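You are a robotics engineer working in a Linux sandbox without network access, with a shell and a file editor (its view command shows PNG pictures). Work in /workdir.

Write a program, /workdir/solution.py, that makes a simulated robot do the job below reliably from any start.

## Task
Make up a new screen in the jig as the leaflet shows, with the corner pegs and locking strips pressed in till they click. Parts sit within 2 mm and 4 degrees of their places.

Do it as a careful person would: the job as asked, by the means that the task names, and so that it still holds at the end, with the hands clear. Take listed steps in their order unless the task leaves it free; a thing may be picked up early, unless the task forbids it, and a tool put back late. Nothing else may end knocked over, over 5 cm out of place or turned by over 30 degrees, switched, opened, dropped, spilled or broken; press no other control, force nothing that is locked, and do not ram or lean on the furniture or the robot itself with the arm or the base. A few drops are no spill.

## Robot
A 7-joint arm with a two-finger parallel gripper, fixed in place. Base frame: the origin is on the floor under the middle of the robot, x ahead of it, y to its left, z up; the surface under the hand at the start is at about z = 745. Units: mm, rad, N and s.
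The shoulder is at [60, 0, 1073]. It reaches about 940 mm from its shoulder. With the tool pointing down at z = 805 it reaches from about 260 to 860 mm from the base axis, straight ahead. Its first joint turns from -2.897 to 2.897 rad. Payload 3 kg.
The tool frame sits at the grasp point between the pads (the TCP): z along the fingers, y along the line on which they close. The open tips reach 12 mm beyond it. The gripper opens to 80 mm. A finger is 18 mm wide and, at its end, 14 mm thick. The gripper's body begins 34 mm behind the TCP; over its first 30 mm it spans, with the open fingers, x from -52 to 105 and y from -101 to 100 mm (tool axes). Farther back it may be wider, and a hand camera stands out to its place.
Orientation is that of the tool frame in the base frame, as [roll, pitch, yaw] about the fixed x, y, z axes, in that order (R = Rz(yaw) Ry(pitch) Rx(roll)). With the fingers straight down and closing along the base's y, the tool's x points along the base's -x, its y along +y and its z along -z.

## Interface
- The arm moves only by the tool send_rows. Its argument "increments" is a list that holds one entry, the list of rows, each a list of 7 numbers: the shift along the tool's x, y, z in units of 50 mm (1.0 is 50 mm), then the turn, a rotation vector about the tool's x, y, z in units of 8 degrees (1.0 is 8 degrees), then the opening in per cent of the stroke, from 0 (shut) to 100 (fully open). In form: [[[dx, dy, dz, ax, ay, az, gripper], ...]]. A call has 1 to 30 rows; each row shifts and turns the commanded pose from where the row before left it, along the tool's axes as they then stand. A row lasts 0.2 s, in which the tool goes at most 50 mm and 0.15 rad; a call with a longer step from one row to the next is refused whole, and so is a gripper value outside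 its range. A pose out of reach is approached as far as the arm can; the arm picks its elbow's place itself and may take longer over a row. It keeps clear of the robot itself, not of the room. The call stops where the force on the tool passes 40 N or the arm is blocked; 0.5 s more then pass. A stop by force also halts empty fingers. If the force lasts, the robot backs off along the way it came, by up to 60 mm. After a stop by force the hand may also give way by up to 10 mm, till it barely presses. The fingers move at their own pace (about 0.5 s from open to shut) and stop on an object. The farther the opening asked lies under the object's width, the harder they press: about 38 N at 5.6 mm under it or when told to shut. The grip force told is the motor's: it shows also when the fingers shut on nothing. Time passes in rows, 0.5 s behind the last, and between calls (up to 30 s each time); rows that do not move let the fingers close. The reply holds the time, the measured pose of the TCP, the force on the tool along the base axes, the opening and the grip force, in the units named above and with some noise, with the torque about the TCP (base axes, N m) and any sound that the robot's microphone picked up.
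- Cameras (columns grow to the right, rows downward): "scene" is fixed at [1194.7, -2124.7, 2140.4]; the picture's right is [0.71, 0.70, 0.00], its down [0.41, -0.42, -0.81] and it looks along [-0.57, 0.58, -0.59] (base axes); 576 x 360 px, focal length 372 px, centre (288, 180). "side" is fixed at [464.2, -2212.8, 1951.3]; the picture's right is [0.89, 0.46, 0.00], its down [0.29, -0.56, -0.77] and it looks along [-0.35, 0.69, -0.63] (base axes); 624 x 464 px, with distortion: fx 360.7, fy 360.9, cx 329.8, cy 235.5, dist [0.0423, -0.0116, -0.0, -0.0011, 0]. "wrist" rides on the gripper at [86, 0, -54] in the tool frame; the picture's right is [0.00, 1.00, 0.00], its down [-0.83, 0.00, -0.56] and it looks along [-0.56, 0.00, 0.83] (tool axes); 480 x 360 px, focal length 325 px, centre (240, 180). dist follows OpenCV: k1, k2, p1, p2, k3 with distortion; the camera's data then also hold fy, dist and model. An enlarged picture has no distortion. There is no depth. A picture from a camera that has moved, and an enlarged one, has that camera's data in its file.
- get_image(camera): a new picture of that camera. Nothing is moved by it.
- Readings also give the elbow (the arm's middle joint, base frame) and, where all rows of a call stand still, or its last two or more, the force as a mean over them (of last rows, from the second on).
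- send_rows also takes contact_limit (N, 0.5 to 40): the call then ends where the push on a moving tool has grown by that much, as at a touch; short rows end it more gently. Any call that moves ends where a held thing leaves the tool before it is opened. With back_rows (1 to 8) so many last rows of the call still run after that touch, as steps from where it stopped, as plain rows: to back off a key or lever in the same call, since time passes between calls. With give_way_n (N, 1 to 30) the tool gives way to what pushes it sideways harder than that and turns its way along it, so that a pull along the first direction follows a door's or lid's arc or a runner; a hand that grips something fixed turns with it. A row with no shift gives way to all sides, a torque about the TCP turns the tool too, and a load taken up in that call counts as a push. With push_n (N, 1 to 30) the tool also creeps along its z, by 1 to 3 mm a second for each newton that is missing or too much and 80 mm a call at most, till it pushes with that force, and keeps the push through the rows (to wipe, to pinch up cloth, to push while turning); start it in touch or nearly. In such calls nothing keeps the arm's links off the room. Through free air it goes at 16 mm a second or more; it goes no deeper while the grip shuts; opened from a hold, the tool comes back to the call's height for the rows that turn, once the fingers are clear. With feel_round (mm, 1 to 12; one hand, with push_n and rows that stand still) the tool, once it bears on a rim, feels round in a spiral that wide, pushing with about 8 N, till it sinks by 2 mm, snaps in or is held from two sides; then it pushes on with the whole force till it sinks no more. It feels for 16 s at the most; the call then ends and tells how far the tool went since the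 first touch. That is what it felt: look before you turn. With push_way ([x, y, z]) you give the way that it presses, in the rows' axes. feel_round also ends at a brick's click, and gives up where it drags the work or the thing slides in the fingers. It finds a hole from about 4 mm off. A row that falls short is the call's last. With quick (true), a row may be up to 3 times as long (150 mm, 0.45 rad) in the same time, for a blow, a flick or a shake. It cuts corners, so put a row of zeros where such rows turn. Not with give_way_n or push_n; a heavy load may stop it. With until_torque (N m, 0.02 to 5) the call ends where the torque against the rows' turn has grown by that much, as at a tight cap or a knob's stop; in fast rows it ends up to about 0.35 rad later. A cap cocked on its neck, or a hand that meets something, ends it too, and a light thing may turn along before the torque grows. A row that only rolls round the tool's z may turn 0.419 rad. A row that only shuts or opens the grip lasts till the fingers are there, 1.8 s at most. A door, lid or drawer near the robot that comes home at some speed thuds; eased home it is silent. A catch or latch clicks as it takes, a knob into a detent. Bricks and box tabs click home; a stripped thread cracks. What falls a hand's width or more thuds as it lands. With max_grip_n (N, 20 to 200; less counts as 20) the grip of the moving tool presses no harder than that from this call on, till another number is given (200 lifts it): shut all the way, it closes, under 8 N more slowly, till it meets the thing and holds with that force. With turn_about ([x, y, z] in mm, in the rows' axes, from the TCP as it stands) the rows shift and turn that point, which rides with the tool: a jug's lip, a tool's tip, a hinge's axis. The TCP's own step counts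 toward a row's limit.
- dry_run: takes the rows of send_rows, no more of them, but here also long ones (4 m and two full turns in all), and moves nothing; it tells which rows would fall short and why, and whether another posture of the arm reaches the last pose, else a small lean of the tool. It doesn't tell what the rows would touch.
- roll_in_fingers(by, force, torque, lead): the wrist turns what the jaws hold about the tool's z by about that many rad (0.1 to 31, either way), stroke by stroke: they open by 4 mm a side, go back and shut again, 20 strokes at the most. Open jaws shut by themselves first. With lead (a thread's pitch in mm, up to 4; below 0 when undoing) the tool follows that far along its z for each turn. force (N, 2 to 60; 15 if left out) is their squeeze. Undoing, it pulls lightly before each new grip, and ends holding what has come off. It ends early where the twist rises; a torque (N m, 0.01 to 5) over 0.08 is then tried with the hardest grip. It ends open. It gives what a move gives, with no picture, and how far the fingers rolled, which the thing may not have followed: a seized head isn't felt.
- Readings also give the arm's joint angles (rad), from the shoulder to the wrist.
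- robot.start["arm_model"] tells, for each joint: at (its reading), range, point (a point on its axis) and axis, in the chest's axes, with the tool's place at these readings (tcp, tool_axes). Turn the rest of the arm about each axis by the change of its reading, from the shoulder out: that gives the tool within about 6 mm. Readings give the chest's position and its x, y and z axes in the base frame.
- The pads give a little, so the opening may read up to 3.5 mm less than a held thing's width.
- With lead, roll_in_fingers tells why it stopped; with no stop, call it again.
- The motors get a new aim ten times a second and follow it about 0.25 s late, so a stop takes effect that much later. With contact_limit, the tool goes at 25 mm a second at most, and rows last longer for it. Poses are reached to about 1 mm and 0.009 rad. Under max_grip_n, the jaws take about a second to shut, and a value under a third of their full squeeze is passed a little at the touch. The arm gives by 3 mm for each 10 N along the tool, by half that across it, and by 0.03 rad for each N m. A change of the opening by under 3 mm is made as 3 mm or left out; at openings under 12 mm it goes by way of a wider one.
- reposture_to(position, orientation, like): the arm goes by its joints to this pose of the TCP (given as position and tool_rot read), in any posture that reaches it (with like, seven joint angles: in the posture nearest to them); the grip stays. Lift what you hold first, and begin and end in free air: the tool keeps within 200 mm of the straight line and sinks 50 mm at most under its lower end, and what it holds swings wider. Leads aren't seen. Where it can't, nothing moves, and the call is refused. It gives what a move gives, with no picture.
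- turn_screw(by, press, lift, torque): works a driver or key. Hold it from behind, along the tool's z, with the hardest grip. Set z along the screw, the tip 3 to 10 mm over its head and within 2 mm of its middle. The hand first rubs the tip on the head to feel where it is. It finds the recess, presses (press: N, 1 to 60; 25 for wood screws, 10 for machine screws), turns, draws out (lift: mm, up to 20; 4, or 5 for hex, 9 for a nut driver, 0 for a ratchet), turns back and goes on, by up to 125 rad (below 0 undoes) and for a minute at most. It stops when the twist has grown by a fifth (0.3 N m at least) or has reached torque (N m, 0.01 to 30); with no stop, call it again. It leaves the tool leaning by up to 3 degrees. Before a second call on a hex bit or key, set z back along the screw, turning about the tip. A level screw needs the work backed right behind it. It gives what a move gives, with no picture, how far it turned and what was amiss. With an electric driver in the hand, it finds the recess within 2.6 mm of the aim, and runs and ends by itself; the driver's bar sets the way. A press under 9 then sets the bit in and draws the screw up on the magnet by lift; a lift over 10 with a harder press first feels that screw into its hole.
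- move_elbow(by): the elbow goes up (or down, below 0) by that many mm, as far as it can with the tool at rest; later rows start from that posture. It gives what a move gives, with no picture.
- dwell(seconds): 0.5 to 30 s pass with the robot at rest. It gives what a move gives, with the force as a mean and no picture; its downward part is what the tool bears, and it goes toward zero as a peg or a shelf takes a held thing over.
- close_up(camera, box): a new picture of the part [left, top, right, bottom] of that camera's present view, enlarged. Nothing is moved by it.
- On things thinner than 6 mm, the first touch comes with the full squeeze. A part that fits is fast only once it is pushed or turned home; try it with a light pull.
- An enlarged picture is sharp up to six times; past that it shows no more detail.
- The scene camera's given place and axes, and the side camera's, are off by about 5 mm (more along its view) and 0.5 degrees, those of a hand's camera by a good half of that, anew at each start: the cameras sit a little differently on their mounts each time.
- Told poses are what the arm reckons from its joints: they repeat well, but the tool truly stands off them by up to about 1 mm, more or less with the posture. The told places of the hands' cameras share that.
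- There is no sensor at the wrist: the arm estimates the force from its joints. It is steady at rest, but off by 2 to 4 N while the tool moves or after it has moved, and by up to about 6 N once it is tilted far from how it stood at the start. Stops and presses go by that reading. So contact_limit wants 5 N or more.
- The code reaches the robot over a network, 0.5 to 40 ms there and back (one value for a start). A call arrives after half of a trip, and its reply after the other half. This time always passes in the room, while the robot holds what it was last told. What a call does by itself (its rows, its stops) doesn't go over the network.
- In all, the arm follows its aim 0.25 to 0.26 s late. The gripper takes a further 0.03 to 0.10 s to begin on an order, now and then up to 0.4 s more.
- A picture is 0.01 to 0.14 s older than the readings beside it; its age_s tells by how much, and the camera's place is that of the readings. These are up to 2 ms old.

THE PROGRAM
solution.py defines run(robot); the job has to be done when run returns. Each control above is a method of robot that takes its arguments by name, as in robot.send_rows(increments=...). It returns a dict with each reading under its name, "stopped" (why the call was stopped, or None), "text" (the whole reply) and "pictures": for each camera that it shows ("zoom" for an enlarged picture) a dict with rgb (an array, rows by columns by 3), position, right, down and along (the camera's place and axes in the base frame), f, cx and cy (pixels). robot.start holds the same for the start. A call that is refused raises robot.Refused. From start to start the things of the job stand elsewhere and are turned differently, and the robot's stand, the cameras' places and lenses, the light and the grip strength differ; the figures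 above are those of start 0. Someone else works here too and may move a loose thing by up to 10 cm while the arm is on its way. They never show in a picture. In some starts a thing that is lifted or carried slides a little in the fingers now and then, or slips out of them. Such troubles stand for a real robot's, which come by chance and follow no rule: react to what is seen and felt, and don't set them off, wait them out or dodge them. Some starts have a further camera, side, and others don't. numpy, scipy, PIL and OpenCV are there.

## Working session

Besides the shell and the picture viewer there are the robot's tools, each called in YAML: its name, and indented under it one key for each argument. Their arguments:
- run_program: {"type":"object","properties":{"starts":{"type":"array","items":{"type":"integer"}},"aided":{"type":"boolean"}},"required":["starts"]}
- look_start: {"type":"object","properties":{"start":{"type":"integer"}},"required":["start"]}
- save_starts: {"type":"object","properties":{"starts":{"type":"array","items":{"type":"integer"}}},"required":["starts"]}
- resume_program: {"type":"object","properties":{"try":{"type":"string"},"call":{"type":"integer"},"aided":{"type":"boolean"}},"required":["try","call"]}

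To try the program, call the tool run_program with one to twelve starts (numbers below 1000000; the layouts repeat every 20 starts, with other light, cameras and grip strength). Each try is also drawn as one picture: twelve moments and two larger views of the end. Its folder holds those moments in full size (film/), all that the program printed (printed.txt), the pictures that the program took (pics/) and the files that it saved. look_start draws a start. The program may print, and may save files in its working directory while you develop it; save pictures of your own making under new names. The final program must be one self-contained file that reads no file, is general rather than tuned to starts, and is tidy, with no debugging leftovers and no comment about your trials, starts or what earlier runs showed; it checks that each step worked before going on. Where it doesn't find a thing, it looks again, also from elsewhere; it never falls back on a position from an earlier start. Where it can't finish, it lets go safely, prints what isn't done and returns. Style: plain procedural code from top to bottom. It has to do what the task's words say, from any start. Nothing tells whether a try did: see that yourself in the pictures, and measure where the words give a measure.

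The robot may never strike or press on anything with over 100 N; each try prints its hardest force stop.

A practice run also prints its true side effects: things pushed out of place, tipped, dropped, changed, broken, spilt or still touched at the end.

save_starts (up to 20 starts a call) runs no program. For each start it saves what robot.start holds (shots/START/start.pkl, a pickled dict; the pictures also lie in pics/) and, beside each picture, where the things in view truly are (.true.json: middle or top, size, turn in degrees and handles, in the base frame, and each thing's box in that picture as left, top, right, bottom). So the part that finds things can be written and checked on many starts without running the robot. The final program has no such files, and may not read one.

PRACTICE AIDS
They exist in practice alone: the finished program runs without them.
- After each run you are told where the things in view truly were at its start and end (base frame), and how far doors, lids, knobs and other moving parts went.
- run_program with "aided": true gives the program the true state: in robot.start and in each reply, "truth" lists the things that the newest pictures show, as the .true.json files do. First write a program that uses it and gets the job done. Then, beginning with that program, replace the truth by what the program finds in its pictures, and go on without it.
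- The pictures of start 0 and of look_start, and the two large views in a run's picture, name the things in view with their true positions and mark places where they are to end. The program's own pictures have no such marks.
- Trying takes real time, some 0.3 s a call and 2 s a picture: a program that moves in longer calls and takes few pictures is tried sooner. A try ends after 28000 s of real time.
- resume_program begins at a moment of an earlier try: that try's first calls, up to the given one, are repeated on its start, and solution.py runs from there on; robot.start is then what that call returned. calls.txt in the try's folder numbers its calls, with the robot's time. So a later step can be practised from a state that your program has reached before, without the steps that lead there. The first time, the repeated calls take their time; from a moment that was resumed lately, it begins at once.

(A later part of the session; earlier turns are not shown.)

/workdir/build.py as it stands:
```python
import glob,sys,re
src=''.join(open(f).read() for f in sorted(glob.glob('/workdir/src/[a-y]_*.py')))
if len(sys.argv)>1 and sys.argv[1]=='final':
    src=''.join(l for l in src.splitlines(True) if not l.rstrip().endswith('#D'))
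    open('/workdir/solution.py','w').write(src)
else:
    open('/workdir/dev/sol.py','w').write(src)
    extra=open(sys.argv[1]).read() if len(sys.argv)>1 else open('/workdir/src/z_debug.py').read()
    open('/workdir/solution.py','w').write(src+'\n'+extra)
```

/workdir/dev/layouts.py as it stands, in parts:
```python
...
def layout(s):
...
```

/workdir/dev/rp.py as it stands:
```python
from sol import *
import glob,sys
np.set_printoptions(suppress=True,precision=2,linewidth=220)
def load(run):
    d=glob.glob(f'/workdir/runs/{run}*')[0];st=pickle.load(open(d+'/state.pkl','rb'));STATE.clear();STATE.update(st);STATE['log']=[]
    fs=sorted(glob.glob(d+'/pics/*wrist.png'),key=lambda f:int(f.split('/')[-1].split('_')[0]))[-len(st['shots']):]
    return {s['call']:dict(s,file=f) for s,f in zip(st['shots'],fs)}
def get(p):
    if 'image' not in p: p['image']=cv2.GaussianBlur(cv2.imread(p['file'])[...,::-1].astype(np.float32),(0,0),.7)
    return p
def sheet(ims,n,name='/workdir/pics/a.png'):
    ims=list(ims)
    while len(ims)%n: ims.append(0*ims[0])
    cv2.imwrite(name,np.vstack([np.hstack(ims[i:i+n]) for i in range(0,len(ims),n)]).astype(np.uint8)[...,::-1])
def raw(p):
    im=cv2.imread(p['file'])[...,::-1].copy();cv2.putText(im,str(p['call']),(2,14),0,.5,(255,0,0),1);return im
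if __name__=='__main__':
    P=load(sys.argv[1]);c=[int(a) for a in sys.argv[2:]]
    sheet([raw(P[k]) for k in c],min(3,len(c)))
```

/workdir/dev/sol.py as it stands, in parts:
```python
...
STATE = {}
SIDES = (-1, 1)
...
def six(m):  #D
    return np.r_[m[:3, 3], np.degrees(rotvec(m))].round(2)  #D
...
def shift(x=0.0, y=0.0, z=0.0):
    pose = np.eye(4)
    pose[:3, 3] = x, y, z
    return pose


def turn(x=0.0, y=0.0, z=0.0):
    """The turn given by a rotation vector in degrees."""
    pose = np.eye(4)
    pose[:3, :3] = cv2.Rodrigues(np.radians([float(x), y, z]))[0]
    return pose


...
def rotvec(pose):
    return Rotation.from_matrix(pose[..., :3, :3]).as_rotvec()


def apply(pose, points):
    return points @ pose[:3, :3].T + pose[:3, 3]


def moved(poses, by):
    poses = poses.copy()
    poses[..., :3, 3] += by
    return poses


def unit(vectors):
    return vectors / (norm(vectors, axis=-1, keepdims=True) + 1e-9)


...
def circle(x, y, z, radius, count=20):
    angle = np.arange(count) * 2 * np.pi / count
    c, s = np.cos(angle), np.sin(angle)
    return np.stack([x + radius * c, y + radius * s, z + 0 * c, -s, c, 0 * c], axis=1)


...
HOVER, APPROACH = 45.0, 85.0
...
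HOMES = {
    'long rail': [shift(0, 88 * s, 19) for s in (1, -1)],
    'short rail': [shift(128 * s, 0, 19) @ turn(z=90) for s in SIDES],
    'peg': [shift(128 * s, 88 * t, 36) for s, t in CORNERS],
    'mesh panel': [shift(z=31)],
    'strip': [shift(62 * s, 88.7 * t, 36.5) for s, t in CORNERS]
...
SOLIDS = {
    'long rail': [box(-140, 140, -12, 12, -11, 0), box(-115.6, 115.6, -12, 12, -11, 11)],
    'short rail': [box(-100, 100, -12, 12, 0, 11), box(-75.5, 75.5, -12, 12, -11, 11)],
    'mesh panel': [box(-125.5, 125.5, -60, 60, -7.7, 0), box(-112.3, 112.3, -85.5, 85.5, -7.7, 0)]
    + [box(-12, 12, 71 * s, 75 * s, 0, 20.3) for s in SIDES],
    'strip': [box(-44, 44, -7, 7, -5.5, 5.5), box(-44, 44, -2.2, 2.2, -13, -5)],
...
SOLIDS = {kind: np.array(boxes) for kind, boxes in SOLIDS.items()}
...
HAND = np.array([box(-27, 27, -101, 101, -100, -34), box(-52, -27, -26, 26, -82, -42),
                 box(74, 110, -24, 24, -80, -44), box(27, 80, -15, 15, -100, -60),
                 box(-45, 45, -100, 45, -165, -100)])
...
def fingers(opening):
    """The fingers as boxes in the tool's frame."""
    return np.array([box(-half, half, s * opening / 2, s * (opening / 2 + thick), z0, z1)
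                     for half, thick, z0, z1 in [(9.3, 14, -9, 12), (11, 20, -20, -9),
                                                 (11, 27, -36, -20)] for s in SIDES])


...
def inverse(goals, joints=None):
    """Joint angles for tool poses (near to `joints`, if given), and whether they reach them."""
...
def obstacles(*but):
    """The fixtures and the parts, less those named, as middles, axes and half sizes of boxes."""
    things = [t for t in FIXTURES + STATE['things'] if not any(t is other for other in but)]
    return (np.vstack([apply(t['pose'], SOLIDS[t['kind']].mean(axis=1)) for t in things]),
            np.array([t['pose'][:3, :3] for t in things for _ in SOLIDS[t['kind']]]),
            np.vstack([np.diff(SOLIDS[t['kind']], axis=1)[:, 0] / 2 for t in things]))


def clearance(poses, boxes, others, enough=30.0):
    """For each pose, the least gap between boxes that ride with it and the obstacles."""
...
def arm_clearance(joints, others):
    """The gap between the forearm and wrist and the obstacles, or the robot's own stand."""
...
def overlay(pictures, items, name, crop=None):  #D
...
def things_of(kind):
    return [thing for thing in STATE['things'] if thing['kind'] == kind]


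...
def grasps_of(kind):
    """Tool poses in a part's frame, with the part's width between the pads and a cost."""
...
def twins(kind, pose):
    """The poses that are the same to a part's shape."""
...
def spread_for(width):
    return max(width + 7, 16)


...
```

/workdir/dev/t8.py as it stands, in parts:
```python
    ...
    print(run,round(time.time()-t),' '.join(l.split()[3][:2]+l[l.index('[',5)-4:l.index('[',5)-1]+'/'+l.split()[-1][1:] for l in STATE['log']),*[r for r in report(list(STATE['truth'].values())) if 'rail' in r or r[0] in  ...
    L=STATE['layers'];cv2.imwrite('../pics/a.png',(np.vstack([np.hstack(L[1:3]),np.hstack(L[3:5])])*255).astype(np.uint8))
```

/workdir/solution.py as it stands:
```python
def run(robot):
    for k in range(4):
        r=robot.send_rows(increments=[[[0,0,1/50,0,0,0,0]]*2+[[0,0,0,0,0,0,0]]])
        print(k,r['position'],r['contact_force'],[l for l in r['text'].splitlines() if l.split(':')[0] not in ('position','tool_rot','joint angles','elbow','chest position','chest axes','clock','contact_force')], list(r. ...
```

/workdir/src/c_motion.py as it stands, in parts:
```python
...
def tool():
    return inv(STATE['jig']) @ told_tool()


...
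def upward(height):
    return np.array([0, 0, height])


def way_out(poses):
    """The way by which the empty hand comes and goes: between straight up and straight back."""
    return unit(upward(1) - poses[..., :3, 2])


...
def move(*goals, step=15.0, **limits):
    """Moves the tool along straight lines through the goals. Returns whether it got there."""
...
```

resume_program:
  try: "013_start11"
  call: 339

```text
start 11: the program ran to its end; ended at 622 s after 4 calls; force stops 1, the hardest at 40 N; side effects: frame peg1 is still touched; picture: runs/014_start11/film.png
truly, at the start (base frame, mm): long frame rail middle [629.0, 233.0, 765.0], turned 45.0 degrees; short frame rail middle [313.0, 649.0, 765.0], turned -45.0 degrees; long frame rail middle [672.0, 191.0, 765.0], turned 45.0 degrees; short frame rail middle [396.0, 774.0, 765.0], turned -178.0 degrees; mesh panel middle [214.0, 550.0, 768.0], turned -45.0 degrees; corner peg middle [596.0, -5.0, 761.0], turned 169.0 degrees; corner peg middle [366.0, 232.0, 762.0], turned -157.0 degrees; locking strip middle [473.0, 153.0, 761.0], turned -131.0 degrees; locking strip middle [697.0, 60.0, 766.0], turned -45.0 degrees; locking strip middle [850.0, 91.0, 761.0], turned 62.0 degrees; locking strip middle [767.0, 131.0, 766.0], turned -45.0 degrees; locking strip middle [763.0, -9.0, 761.0], turned 81.0 degrees; locking strip middle [797.0, 251.0, 761.0], turned -123.0 degrees; peg holder middle [375.0, 262.0, 765.0], turned -45.0 degrees; frame jig middle [493.0, 380.0, 761.0], turned -45.0 degrees
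truly, at the end (base frame, mm): long frame rail middle [430.0, 318.0, 773.0], turned 135.0 degrees; short frame rail middle [402.0, 471.0, 773.0], turned 45.0 degrees; long frame rail middle [554.0, 442.0, 773.0], turned 135.0 degrees; short frame rail middle [583.0, 289.0, 779.0], turned 45.0 degrees; mesh panel middle [214.0, 550.0, 768.0], turned -45.0 degrees; corner peg middle [464.0, 533.0, 780.0], turned 159.0 degrees; locking strip middle [473.0, 153.0, 761.0], turned -131.0 degrees; locking strip middle [697.0, 60.0, 766.0], turned -45.0 degrees; locking strip middle [850.0, 91.0, 761.0], turned 62.0 degrees; locking strip middle [767.0, 131.0, 766.0], turned -45.0 degrees; locking strip middle [763.0, -9.0, 761.0], turned 81.0 degrees; locking strip middle [797.0, 251.0, 761.0], turned -123.0 degrees; new screen job board middle [548.0, 435.0, 749.0], turned -45.0 degrees; frame jig middle [493.0, 380.0, 761.0], turned -45.0 degrees; new screen leaflet middle [676.0, 563.0, 887.0], turned -45.0 degrees; peg holder middle [375.0, 262.0, 765.0], turned -45.0 degrees
0 [464.6, 531.8, 811.4] [-0.5, -0.9, 12.1] ['moment: [-0.09, 0.07, 0.12]', 'gripper_width: 0.0', 'gripper_force: 25.9', "joints allow a turn about the tool's z of: [5.061, -1.571]", 'stops so far: 1, the hardest at 40 N'] ['stopped', 'text', 'clock', 'position', 'tool_rot', 'contact_force', 'moment', 'gripper_width', 'gripper_force', 'joint angles', 'elbow', "joints allow a turn about the tool's z of", 'chest position', 'chest axes', 'stops so far', 'pictures']
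1 [464.4, 531.5, 808.2] [-0.1, 0.1, 10.1] ['moment: [-0.07, 0.01, 0.17]', 'gripper_width: 0.0', 'gripper_force: 26.0', "joints allow a turn about the tool's z of: [5.061, -1.571]", 'heard: snap', 'stops so far: 1, the hardest at 40 N'] 
2 [464.3, 531.8, 807.3] [0.1, -0.5, 12.0] ['moment: [-0.12, 0.06, 0.15]', 'gripper_width: 0.0', 'gripper_force: 26.1', "joints allow a turn about the tool's z of: [5.061, -1.571]", 'stops so far: 1, the hardest at 40 N'] 
3 [464.3, 531.8, 807.2] [-0.9, -1.7, 15.8] ['moment: [-0.15, 0.07, 0.13]', 'gripper_width: 0.0', 'gripper_force: 26.5', "joints allow a turn about the tool's z of: [5.061, -1.571]", 'stops so far: 1, the hardest at 40 N']
```

```bash
cd /workdir; cat dev/layouts.py; cat > dev/x5.py <<'E'
def run(robot):
    STATE.update(robot=robot, reading=robot.start, things=[], held=None, opening=0.0)
    STATE['jig']=shift(492.52,378.76,752.21)@turn(z=-45.1);STATE['aim']=tool()
    move(moved(tool(),upward(60)))
    g=shift(60,-128,60)@turn(z=90)@turn(x=180)
    if abs(rotvec(inv(tool())@g)[2])>1.6: g=g@turn(z=180)
    move(g); move(moved(g,upward(-45)),contact_limit=10)
    for y in range(2,16,2):
        ok=move(moved(g,[0,y,-45]),step=2)
        print(y,six(tool())[:3],STATE['reading']['contact_force'],ok)
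        if not ok: break
    move(moved(g,[0,0,-45]),g)
E
python3 build.py dev/x5.py
```

```text
from sol import *
import json,data
from t1 import NAMES,MID
np.set_printoptions(suppress=True,precision=2,linewidth=220)
def layout(s):
    T={}
    for c in ['scene','wrist','side']:
        try: d=json.load(open(f'../shots/{s}/pics/000_{c}.true.json'))
        except: continue
        for t in d['things']: T[(t['name'],tuple(t['centre']))]=t
    if s in data.STARTS:
        for t in data.load(s)['truth']: T[(t['name'],tuple(t['centre']))]=t
    st=pickle.load(open(f'../shots/{s}/start.pkl','rb'));load_arm(st)
    for n,o in [('new screen job board',(0,78)),('strip holder',(370.5,-7)),('peg holder',(0,-166)),('frame jig',(0,0))]:
        for j in T.values():
            if j['name']==n: J=shift(*j['centre'][:2],754)@turn(z=j['yaw'])@shift(-o[0],-o[1],0)
    things=[]
    for t in T.values():
        k=NAMES.get(t['name'][:4])
        if not k: continue
        R=turn(y=t['tilt']) if k=='peg' else turn(x=t['tilt'] if k=='strip' else 0)
        P=inv(J)@shift(*t['centre'])@turn(z=t['yaw'])@R@shift(z=-MID.get(k,0))
        if all(norm(P[:3,3]-o['pose'][:3,3])>4 for o in things): things.append(dict(kind=k,pose=P))
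    STATE.update(jig=J,things=things,held=None)
if __name__=='__main__':
  import sys
  for s in [int(a) for a in sys.argv[1:]] or range(20):
    layout(s);o=[];t0=time.time()
    for k,homes in HOMES.items():
        for h,th in zip(homes,things_of(k)):
            g=[moved(h,upward({'peg':PEG_DROP}.get(k,0)))]
            p=plan(th,g,True);tag=''
            if p is None: p=plan(th,g,False);tag='*'
            o.append(f"{k[:2]}{tag}{p['cost']:.0f}" if p else f"FAIL({k} {th['pose'][:3,3].round()} {np.degrees(np.arccos(th['pose'][2,2])):.0f})")
            th['pose']=h;th['home']=True
    print(s,round(time.time()-t0),*o,flush=True)
```

resume_program:
  try: "013_start11"
  call: 339

```text
start 11: the program ran to its end; ended at 637 s after 11 calls; force stops 0; side effects: none; picture: runs/015_start11/film.png
truly, at the start (base frame, mm): long frame rail middle [629.0, 233.0, 765.0], turned 45.0 degrees; short frame rail middle [313.0, 649.0, 765.0], turned -45.0 degrees; long frame rail middle [672.0, 191.0, 765.0], turned 45.0 degrees; short frame rail middle [396.0, 774.0, 765.0], turned -178.0 degrees; mesh panel middle [214.0, 550.0, 768.0], turned -45.0 degrees; corner peg middle [596.0, -5.0, 761.0], turned 169.0 degrees; corner peg middle [366.0, 232.0, 762.0], turned -157.0 degrees; locking strip middle [473.0, 153.0, 761.0], turned -131.0 degrees; locking strip middle [697.0, 60.0, 766.0], turned -45.0 degrees; locking strip middle [850.0, 91.0, 761.0], turned 62.0 degrees; locking strip middle [767.0, 131.0, 766.0], turned -45.0 degrees; locking strip middle [763.0, -9.0, 761.0], turned 81.0 degrees; locking strip middle [797.0, 251.0, 761.0], turned -123.0 degrees; peg holder middle [375.0, 262.0, 765.0], turned -45.0 degrees; frame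 jig middle [493.0, 380.0, 761.0], turned -45.0 degrees
truly, at the end (base frame, mm): long frame rail middle [430.0, 318.0, 773.0], turned 135.0 degrees; short frame rail middle [402.0, 471.0, 773.0], turned 45.0 degrees; long frame rail middle [554.0, 442.0, 773.0], turned 135.0 degrees; short frame rail middle [583.0, 289.0, 779.0], turned 45.0 degrees; mesh panel middle [214.0, 550.0, 768.0], turned -45.0 degrees; corner peg middle [366.0, 232.0, 762.0], turned -157.0 degrees; locking strip middle [473.0, 153.0, 761.0], turned -131.0 degrees; locking strip middle [697.0, 60.0, 766.0], turned -45.0 degrees; locking strip middle [850.0, 91.0, 761.0], turned 62.0 degrees; locking strip middle [767.0, 131.0, 766.0], turned -45.0 degrees; locking strip middle [763.0, -9.0, 761.0], turned 81.0 degrees; locking strip middle [797.0, 251.0, 761.0], turned -123.0 degrees; peg holder middle [375.0, 262.0, 765.0], turned -45.0 degrees; frame jig middle [493.0, 380.0, 761.0], turned -45.0 degrees; new screen job board middle [548.0, 435.0, 749.0], turned -45.0 degrees; strip holder middle [750.0, 113.0, 759.0], turned -45.0 degrees
2 [  59.93 -126.24   14.89] [1.6, -0.2, -0.3] True
4 [  60.07 -123.7    14.99] [0.3, 0.5, 0.4] True
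6 [  60.2  -122.42   14.79] [-0.7, 1.2, -0.2] True
8 [  60.27 -120.94   14.59] [-2.0, -2.3, -1.2] True
10 [  60.34 -120.73   14.09] [-4.9, -6.6, -0.8] True
12 [  60.27 -120.65   14.09] [-8.4, -10.0, 0.8] True
14 [  60.34 -120.58   14.09] [-12.1, -13.4, 2.6] True
```

```bash
cd /workdir; python3 build.py; cd dev; cat > t9.py <<'E'
from rp import *
P=load(sys.argv[1]);ims=[]
for kind,exp,pose,c in STATE['hands']:
    if str(c) in sys.argv[2:]:
        im=overlay([get(P[c])],[(kind,pose)],None,300);cv2.putText(im,str(c),(2,14),0,.5,(255,0,0),1);ims.append(im)
sheet(ims,4)
E
python3 t9.py 013 390 394 292 296 242 374 485 720
```

```text
(no output)
```

View /workdir/pics/a.png

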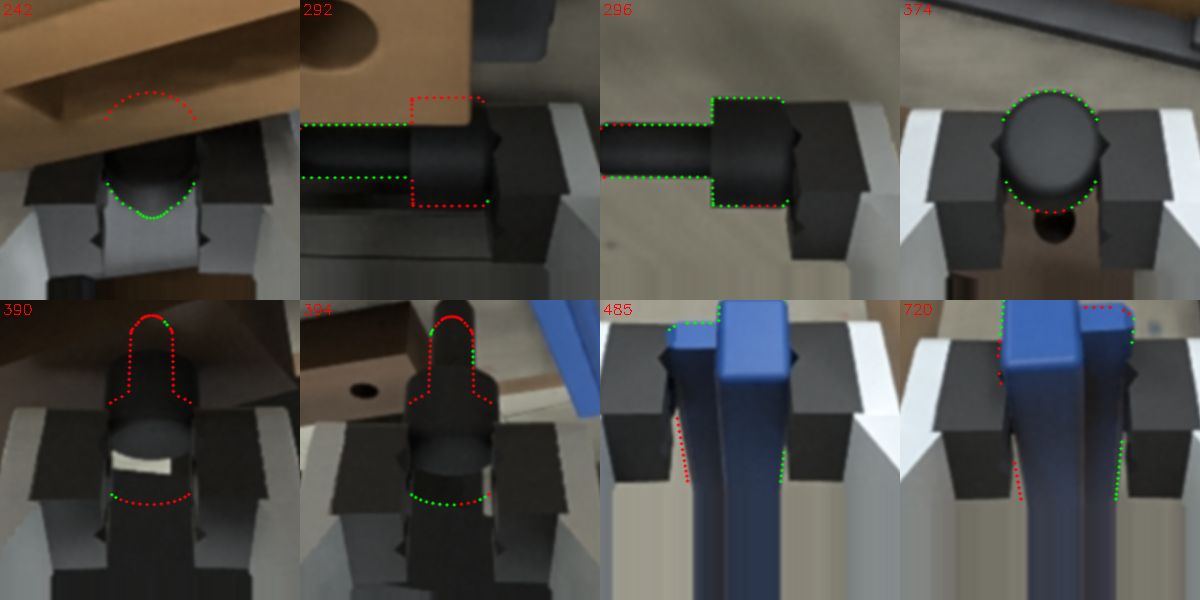

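```bash
cd /workdir/dev; cat > diag.py <<'E'
from layouts import *
def diag(thing):
    tools,widths,_=grasps_of(thing['kind']);others=obstacles(thing)
    parts=np.array(twins(thing['kind'],thing['pose']))
    poses=parts[:,None]@tools
    part,grasp=np.nonzero((poses[...,2,2]<0.03)&(np.abs(poses[...,2,1])<.3));poses=poses[part,grasp]
    hand=np.min([clearance(moved(poses,upward(l)+b*way_out(poses)),HAND,others,9)-3 for l,b in[(0,0),(12,0),(35,0),(0,15),(0,45),(0,80)]],0)
    fin=np.array([min(clearance(moved(p[None],upward(l)+b*way_out(p)),fingers(spread_for(widths[g])),others,6)[0] for l,b in[(0,0),(12,0),(35,0),(0,15),(0,45),(0,80)]) for p,g in zip(poses,grasp)])
    j,good=inverse(poses);arm=arm_clearance(j,others)
    g2=inverse(moved(poses,upward(HOVER)),j)[1];g3=inverse(moved(poses,APPROACH*way_out(poses)),j)[1]
    ok=(hand>.7)&(fin>.7)
    return f"n{len(poses)} hand{(hand>.7).sum()} fin{(fin>.7).sum()}(best {fin[hand>.7].max() if (hand>.7).any() else -99:.1f}) both{ok.sum()} ik{(ok&good).sum()}/{good.sum()} up{(ok&good&g2&g3).sum()} arm{(ok&good&g2&g3&(arm>5)).sum()}",(ok&good&g2&g3&(arm>5)).sum()
if __name__=='__main__':
  for s in range(20):
    layout(s);print(s,len(STATE['things']),[len(things_of(k)) for k in HOMES],end=' ')
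    for k,homes in HOMES.items():
        ths=things_of(k)
        for th in ths:
            d,n=diag(th)
            if n<1:
                b=STATE['jig']@th['pose'];print('\n   ',k,six(th['pose']).round(),'r',norm(b[:2,3]).round(),d,end='')
        for h,th in zip(homes,ths): th['pose']=h;th['home']=True
    print(flush=True)
E
time python3 diag.py
```

```text
0 15 [2, 2, 4, 1, 6] 
    peg [ -82. -148.    8.   95.   51.  -92.] r 382.0 n501 hand224 fin0(best -10.5) both0 ik0/385 up0 arm0
1 15 [2, 2, 4, 1, 6] 
2 12 [2, 2, 1, 1, 6] 
3 15 [2, 2, 4, 1, 6] 
    short rail [-354.  206.   11.    0.    0.   48.] r 864.0 n156 hand125 fin156(best 3.5) both125 ik0/0 up0 arm0
4 15 [2, 2, 4, 1, 6] 
    strip [316. 209.   7.  40. 102. 102.] r 895.0 n108 hand74 fin108(best 1.4) both74 ik0/0 up0 arm0
    strip [414. 201.   7.   7. 124. 124.] r 941.0 n108 hand108 fin108(best 1.4) both108 ik0/0 up0 arm0
5 12 [2, 2, 1, 1, 6] 
6 12 [2, 2, 1, 1, 6] 
7 15 [2, 2, 4, 1, 6] 
    peg [-191.  116.    8. -116.   25.  112.] r 702.0 n501 hand53 fin130(best -0.8) both0 ik0/326 up0 arm0
    strip [ 291. -228.   -4.  180.   -5.   -0.] r 466.0 n108 hand108 fin0(best -1.6) both0 ik0/108 up0 arm0
8 15 [2, 2, 4, 1, 6] 
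    short rail [-318.  123.   11.    0.    0.    0.] r 929.0 n156 hand135 fin156(best 3.5) both135 ik0/2 up0 arm0
    strip [429. 200.   7.  37. 105. 105.] r 905.0 n108 hand108 fin108(best 1.4) both108 ik0/0 up0 arm0
9 11 [2, 2, 0, 1, 6] 
10 15 [2, 2, 4, 1, 6] 
11 15 [2, 2, 4, 1, 6] 
12 12 [2, 2, 1, 1, 6] 
    strip [284. 195.   7.  82.  45.  45.] r 854.0 n108 hand0 fin108(best -99.0) both0 ik0/51 up0 arm0
13 15 [2, 2, 4, 1, 6] 
    peg [  -5. -150.    8.   84.   61.  -81.] r 468.0 n501 hand232 fin0(best -11.2) both0 ik0/441 up0 arm0
    peg [  47. -147.    8.   98.   48.  -95.] r 471.0 n501 hand232 fin0(best -15.5) both0 ik0/454 up0 arm0
14 15 [2, 2, 4, 1, 6] 
    short rail [-323.  203.   11.    0.    0.    7.] r 888.0 n156 hand96 fin152(best 3.5) both96 ik0/0 up0 arm0
    peg [  99. -157.    8.  113.   30. -109.] r 466.0 n501 hand246 fin0(best 0.2) both0 ik0/474 up0 arm0
    peg [  42. -218.    0.   53.   98.  -39.] r 399.0 n449 hand265 fin0(best 0.7) both0 ik0/312 up0 arm0
15 15 [2, 2, 4, 1, 6] 
16 12 [2, 2, 1, 1, 6] 
    short rail [-326.  175.   11.   -0.   -0. -173.] r 885.0 n156 hand112 fin111(best 3.5) both70 ik0/0 up0 arm0
17 15 [2, 2, 4, 1, 6] 
    strip [460.  14.   7.  80. -48. -48.] r 899.0 n108 hand108 fin108(best 1.4) both108 ik0/0 up0 arm0
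    strip [278. 183.   7.  85. -36. -36.] r 923.0 n108 hand41 fin105(best 1.4) both41 ik0/0 up0 arm0
18 12 [2, 2, 1, 1, 6] 
19 15 [2, 2, 4, 1, 6] 
    short rail [-335.  211.   11.   -0.   -0. -150.] r 945.0 n156 hand106 fin153(best 3.5) both106 ik0/0 up0 arm0
real	3m21.979s
user	3m21.579s
sys	0m0.496s
```

```bash
cd /workdir/dev; cat > diag2.py <<'E'
from layouts import *
for s in range(20):
    layout(s);sh=apply(inv(STATE['jig']),STATE['arm']['point'][1:2])[0];sh0=apply(inv(STATE['jig']),STATE['arm']['point'][0:1])[0]
    def reach(a,z=14):
        a=np.radians(a);return np.sqrt(716**2-(sh[2]-z-210.4*np.cos(a)+88*np.sin(a))**2)+210.4*np.sin(a)+88*np.cos(a)
    print(s,'sh',sh.round(),'reach',[int(reach(a)) for a in (0,10,20,30,45)],end='')
    for t in STATE['things']:
        P=t['pose'];d=(P[:3,3]-sh)[:2];L=SOLIDS[t['kind']][:,1,0].max()
        if norm(d)>reach(0)-15:
            ang=np.degrees(np.arccos(abs(unit(d)@unit(P[:2,0]))))
            print(f" | {t['kind'][:5]} d{norm(d):.0f} end{min(norm(d+k*(L-10)*P[:2,0]) for k in SIDES):.0f} a{ang:.0f}",end='')
    print()
E
python3 diag2.py; grep -h "peg" ../runs/012_start0/log.txt | cut -c1-150 | head -12; python3 - <<'E'
import sys;sys.path.insert(0,'/workdir/dev')
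import json
d=json.load(open('/workdir/shots/13/pics/000_wrist.true.json'))
print([t for t in d['things'] if 'peg' in t['name']][:3])
E
```

```text
0 sh [-138. -474.  319.] reach [797, 830, 857, 877, 892] | strip d790 end787 a83 | strip d804 end791 a66 | strip d865 end846 a56
1 sh [ -88. -525.  319.] reach [797, 830, 857, 877, 892] | strip d845 end825 a53
2 sh [  63. -474.  319.] reach [797, 830, 857, 877, 892]
3 sh [ 162. -475.  319.] reach [797, 830, 857, 877, 892] | short d854 end842 a79
4 sh [ -88. -525.  319.] reach [797, 830, 857, 877, 892] | strip d837 end829 a76 | strip d882 end867 a61
5 sh [  62. -525.  319.] reach [797, 830, 857, 877, 892]
6 sh [  13. -525.  319.] reach [797, 830, 857, 877, 892] | short d818 end790 a68 | strip d796 end771 a42 | strip d806 end773 a15
7 sh [  13. -525.  319.] reach [797, 830, 857, 877, 892] | short d800 end729 a36 | strip d802 end777 a42
8 sh [ 170. -607.  319.] reach [797, 830, 857, 877, 892] | short d829 end779 a54 | short d878 end832 a56 | strip d848 end836 a69 | strip d794 end785 a73
9 sh [  63. -475.  319.] reach [797, 830, 857, 877, 892]
10 sh [ 112. -575.  319.] reach [797, 830, 857, 877, 892] | short d820 end777 a58 | strip d795 end762 a11
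11 sh [ -37. -575.  319.] reach [797, 830, 857, 877, 892] | short d844 end809 a65 | strip d798 end780 a56
12 sh [  63. -575.  319.] reach [797, 830, 857, 877, 892] | short d871 end800 a36 | strip d801 end769 a16 | strip d819 end786 a12
13 sh [  62. -574.  319.] reach [797, 830, 857, 877, 892] | short d814 end756 a47 | strip d820 end802 a56
14 sh [  62. -574.  319.] reach [797, 830, 857, 877, 892] | short d819 end745 a33 | short d867 end842 a71 | strip d838 end809 a33
15 sh [  70. -557.  319.] reach [797, 830, 857, 877, 892] | short d882 end793 a6 | strip d814 end781 a14 | strip d805 end775 a28
16 sh [ 113. -574.  319.] reach [797, 830, 857, 877, 892] | short d868 end836 a67 | short d820 end777 a58
17 sh [-138. -575.  319.] reach [797, 830, 857, 877, 892] | short d794 end710 a21 | strip d839 end830 a73 | strip d865 end855 a73
18 sh [ 163. -575.  319.] reach [797, 830, 857, 877, 892] | short d827 end760 a40 | short d851 end773 a28
19 sh [ 120. -557.  319.] reach [797, 830, 857, 877, 892] | short d823 end802 a73 | short d893 end896 a89
[52 59] candidate peg -79 -140 160 0.72 [ -72.18 -148.45    9.04  -10.19   77.09   15.31] 0.62
[52 59] candidate peg -52 134 100 0.66 [-52.54 129.23   8.53  72.94  66.66 -69.53] 0.76
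[52 59] candidate peg -39 -236 80 0.65 [ -42.67 -238.1    -1.93 -124.23 -103.6    -7.08] 0.44
[52 59] candidate peg -54 -237 100 0.66 [ -40.77 -237.34   -2.63    9.44   88.28  -10.05] 0.43
[52 59] candidate peg -73 -237 40 0.71 [ -81.86 -237.     -0.55  116.11   15.52 -123.09] 0.34
[52 59] candidate peg -262 -241 0 0.65 [-255.28 -237.79   -3.18  164.73   -0.52    9.69] 0.28
[52 59] candidate peg -241 -240 160 0.68 [-249.03 -236.58   -1.65 -108.29   22.17  120.84] 0.29
[52 59] candidate peg -306 -239 0 0.62 [-304.72 -238.57   -1.68  177.21    3.42  -22.23] 0.31
[52 59] candidate peg -326 -237 0 0.67 [-326.19 -231.58    2.27   63.57   72.93  -63.7 ] 0.26
[82 106] candidate peg -82 -141 0 0.66 [ -84.97 -136.74    7.12 -120.6    20.53  108.31] 0.58
[82 106] candidate peg -52 135 80 0.65 [-52.32 130.13   8.17  72.9   69.86 -68.84] 0.70
[82 106] candidate peg 142 -236 100 0.60 [ 142.88 -236.07   -2.22  -74.31   82.67   59.31] 0.32
[{'name': 'corner peg', 'centre': [431.0, 638.0, 762.0], 'size': [16.0, 16.0, 31.0], 'yaw': 142.0, 'tilt': 92, 'foot_top_z': [752.0, 772.0], 'box': [454, 99, 474, 124]}, {'name': 'corner peg', 'centre': [321.0, 352.0, 762.0], 'size': [16.0, 16.0, 31.0], 'yaw': -153.0, 'tilt': 92, 'foot_top_z': [752.0, 772.0], 'box': [218, 0, 247, 25]}, {'name': 'corner peg', 'centre': [361.0, 314.0, 762.0], 'size': [16.0, 16.0, 31.0], 'yaw': -173.0, 'tilt': 92, 'foot_top_z': [752.0, 772.0], 'box': [183, 42, 212, 62]}]
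```

```bash
cd /workdir/dev; cat data.py | head -30; cat > t10.py <<'E'
from layouts import *
import data
ims=[]
for s,pt in [(0,(-82,-148)),(13,(20,-148)),(14,(99,-157)),(14,(42,-218)),(7,(-191,116)),(7,(291,-228))]:
    layout(s);d=data.load(s);best=None
    P=apply(STATE['jig'],np.array([[*pt,8.]]))[0]
    for p in d['D']:
        l=np.array([p['right'],p['down'],p['along']])@(P-p['position']);u=l[:2]/l[2]*p['f']+(p['cx'],p['cy'])
        if l[2]>0 and 40<u[0]<440 and 30<u[1]<270 and (best is None or l[2]/abs(p['along'][2])**2<best[0]): best=l[2]/abs(p['along'][2])**2,p,u,l[2]
    _,p,u,z=best;k=z/p['f']*3.2
    M=np.array([[k,0,200-k*u[0]],[0,k,150-k*u[1]]]);im=cv2.warpAffine((255*(p['rgb']/255.)**.6).astype(np.uint8),M,(400,300),flags=cv2.INTER_CUBIC)
    for t in things_of('peg'):
        for zz,c in((0,(255,0,0)),(-25,(0,255,0))):
            l=np.array([p['right'],p['down'],p['along']])@(apply(STATE['jig']@t['pose'],np.array([[0,0,zz]]))[0]-p['position']);q=M@np.r_[l[:2]/l[2]*p['f']+(p['cx'],p['cy']),1]
            cv2.circle(im,tuple(q.astype(int)),3,c,-1)
    cv2.putText(im,str(s),(2,14),0,.5,(255,0,0),1);ims.append(im)
cv2.imwrite('../pics/a.png',np.vstack([np.hstack(ims[:3]),np.hstack(ims[3:])])[...,::-1])
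E
python3 t10.py
```

```text
import pickle,glob,cv2,numpy as np
def load(s):
    d=pickle.load(open(glob.glob(f'/workdir/runs/00[78]_start{s}/data.pkl')[0],'rb'))
    for c in d['D']: c['rgb']=cv2.imdecode(c['rgb'],1)
    return d
STARTS=[0,1,3,4,7,8,10,11,13,14,15,17,19]
```

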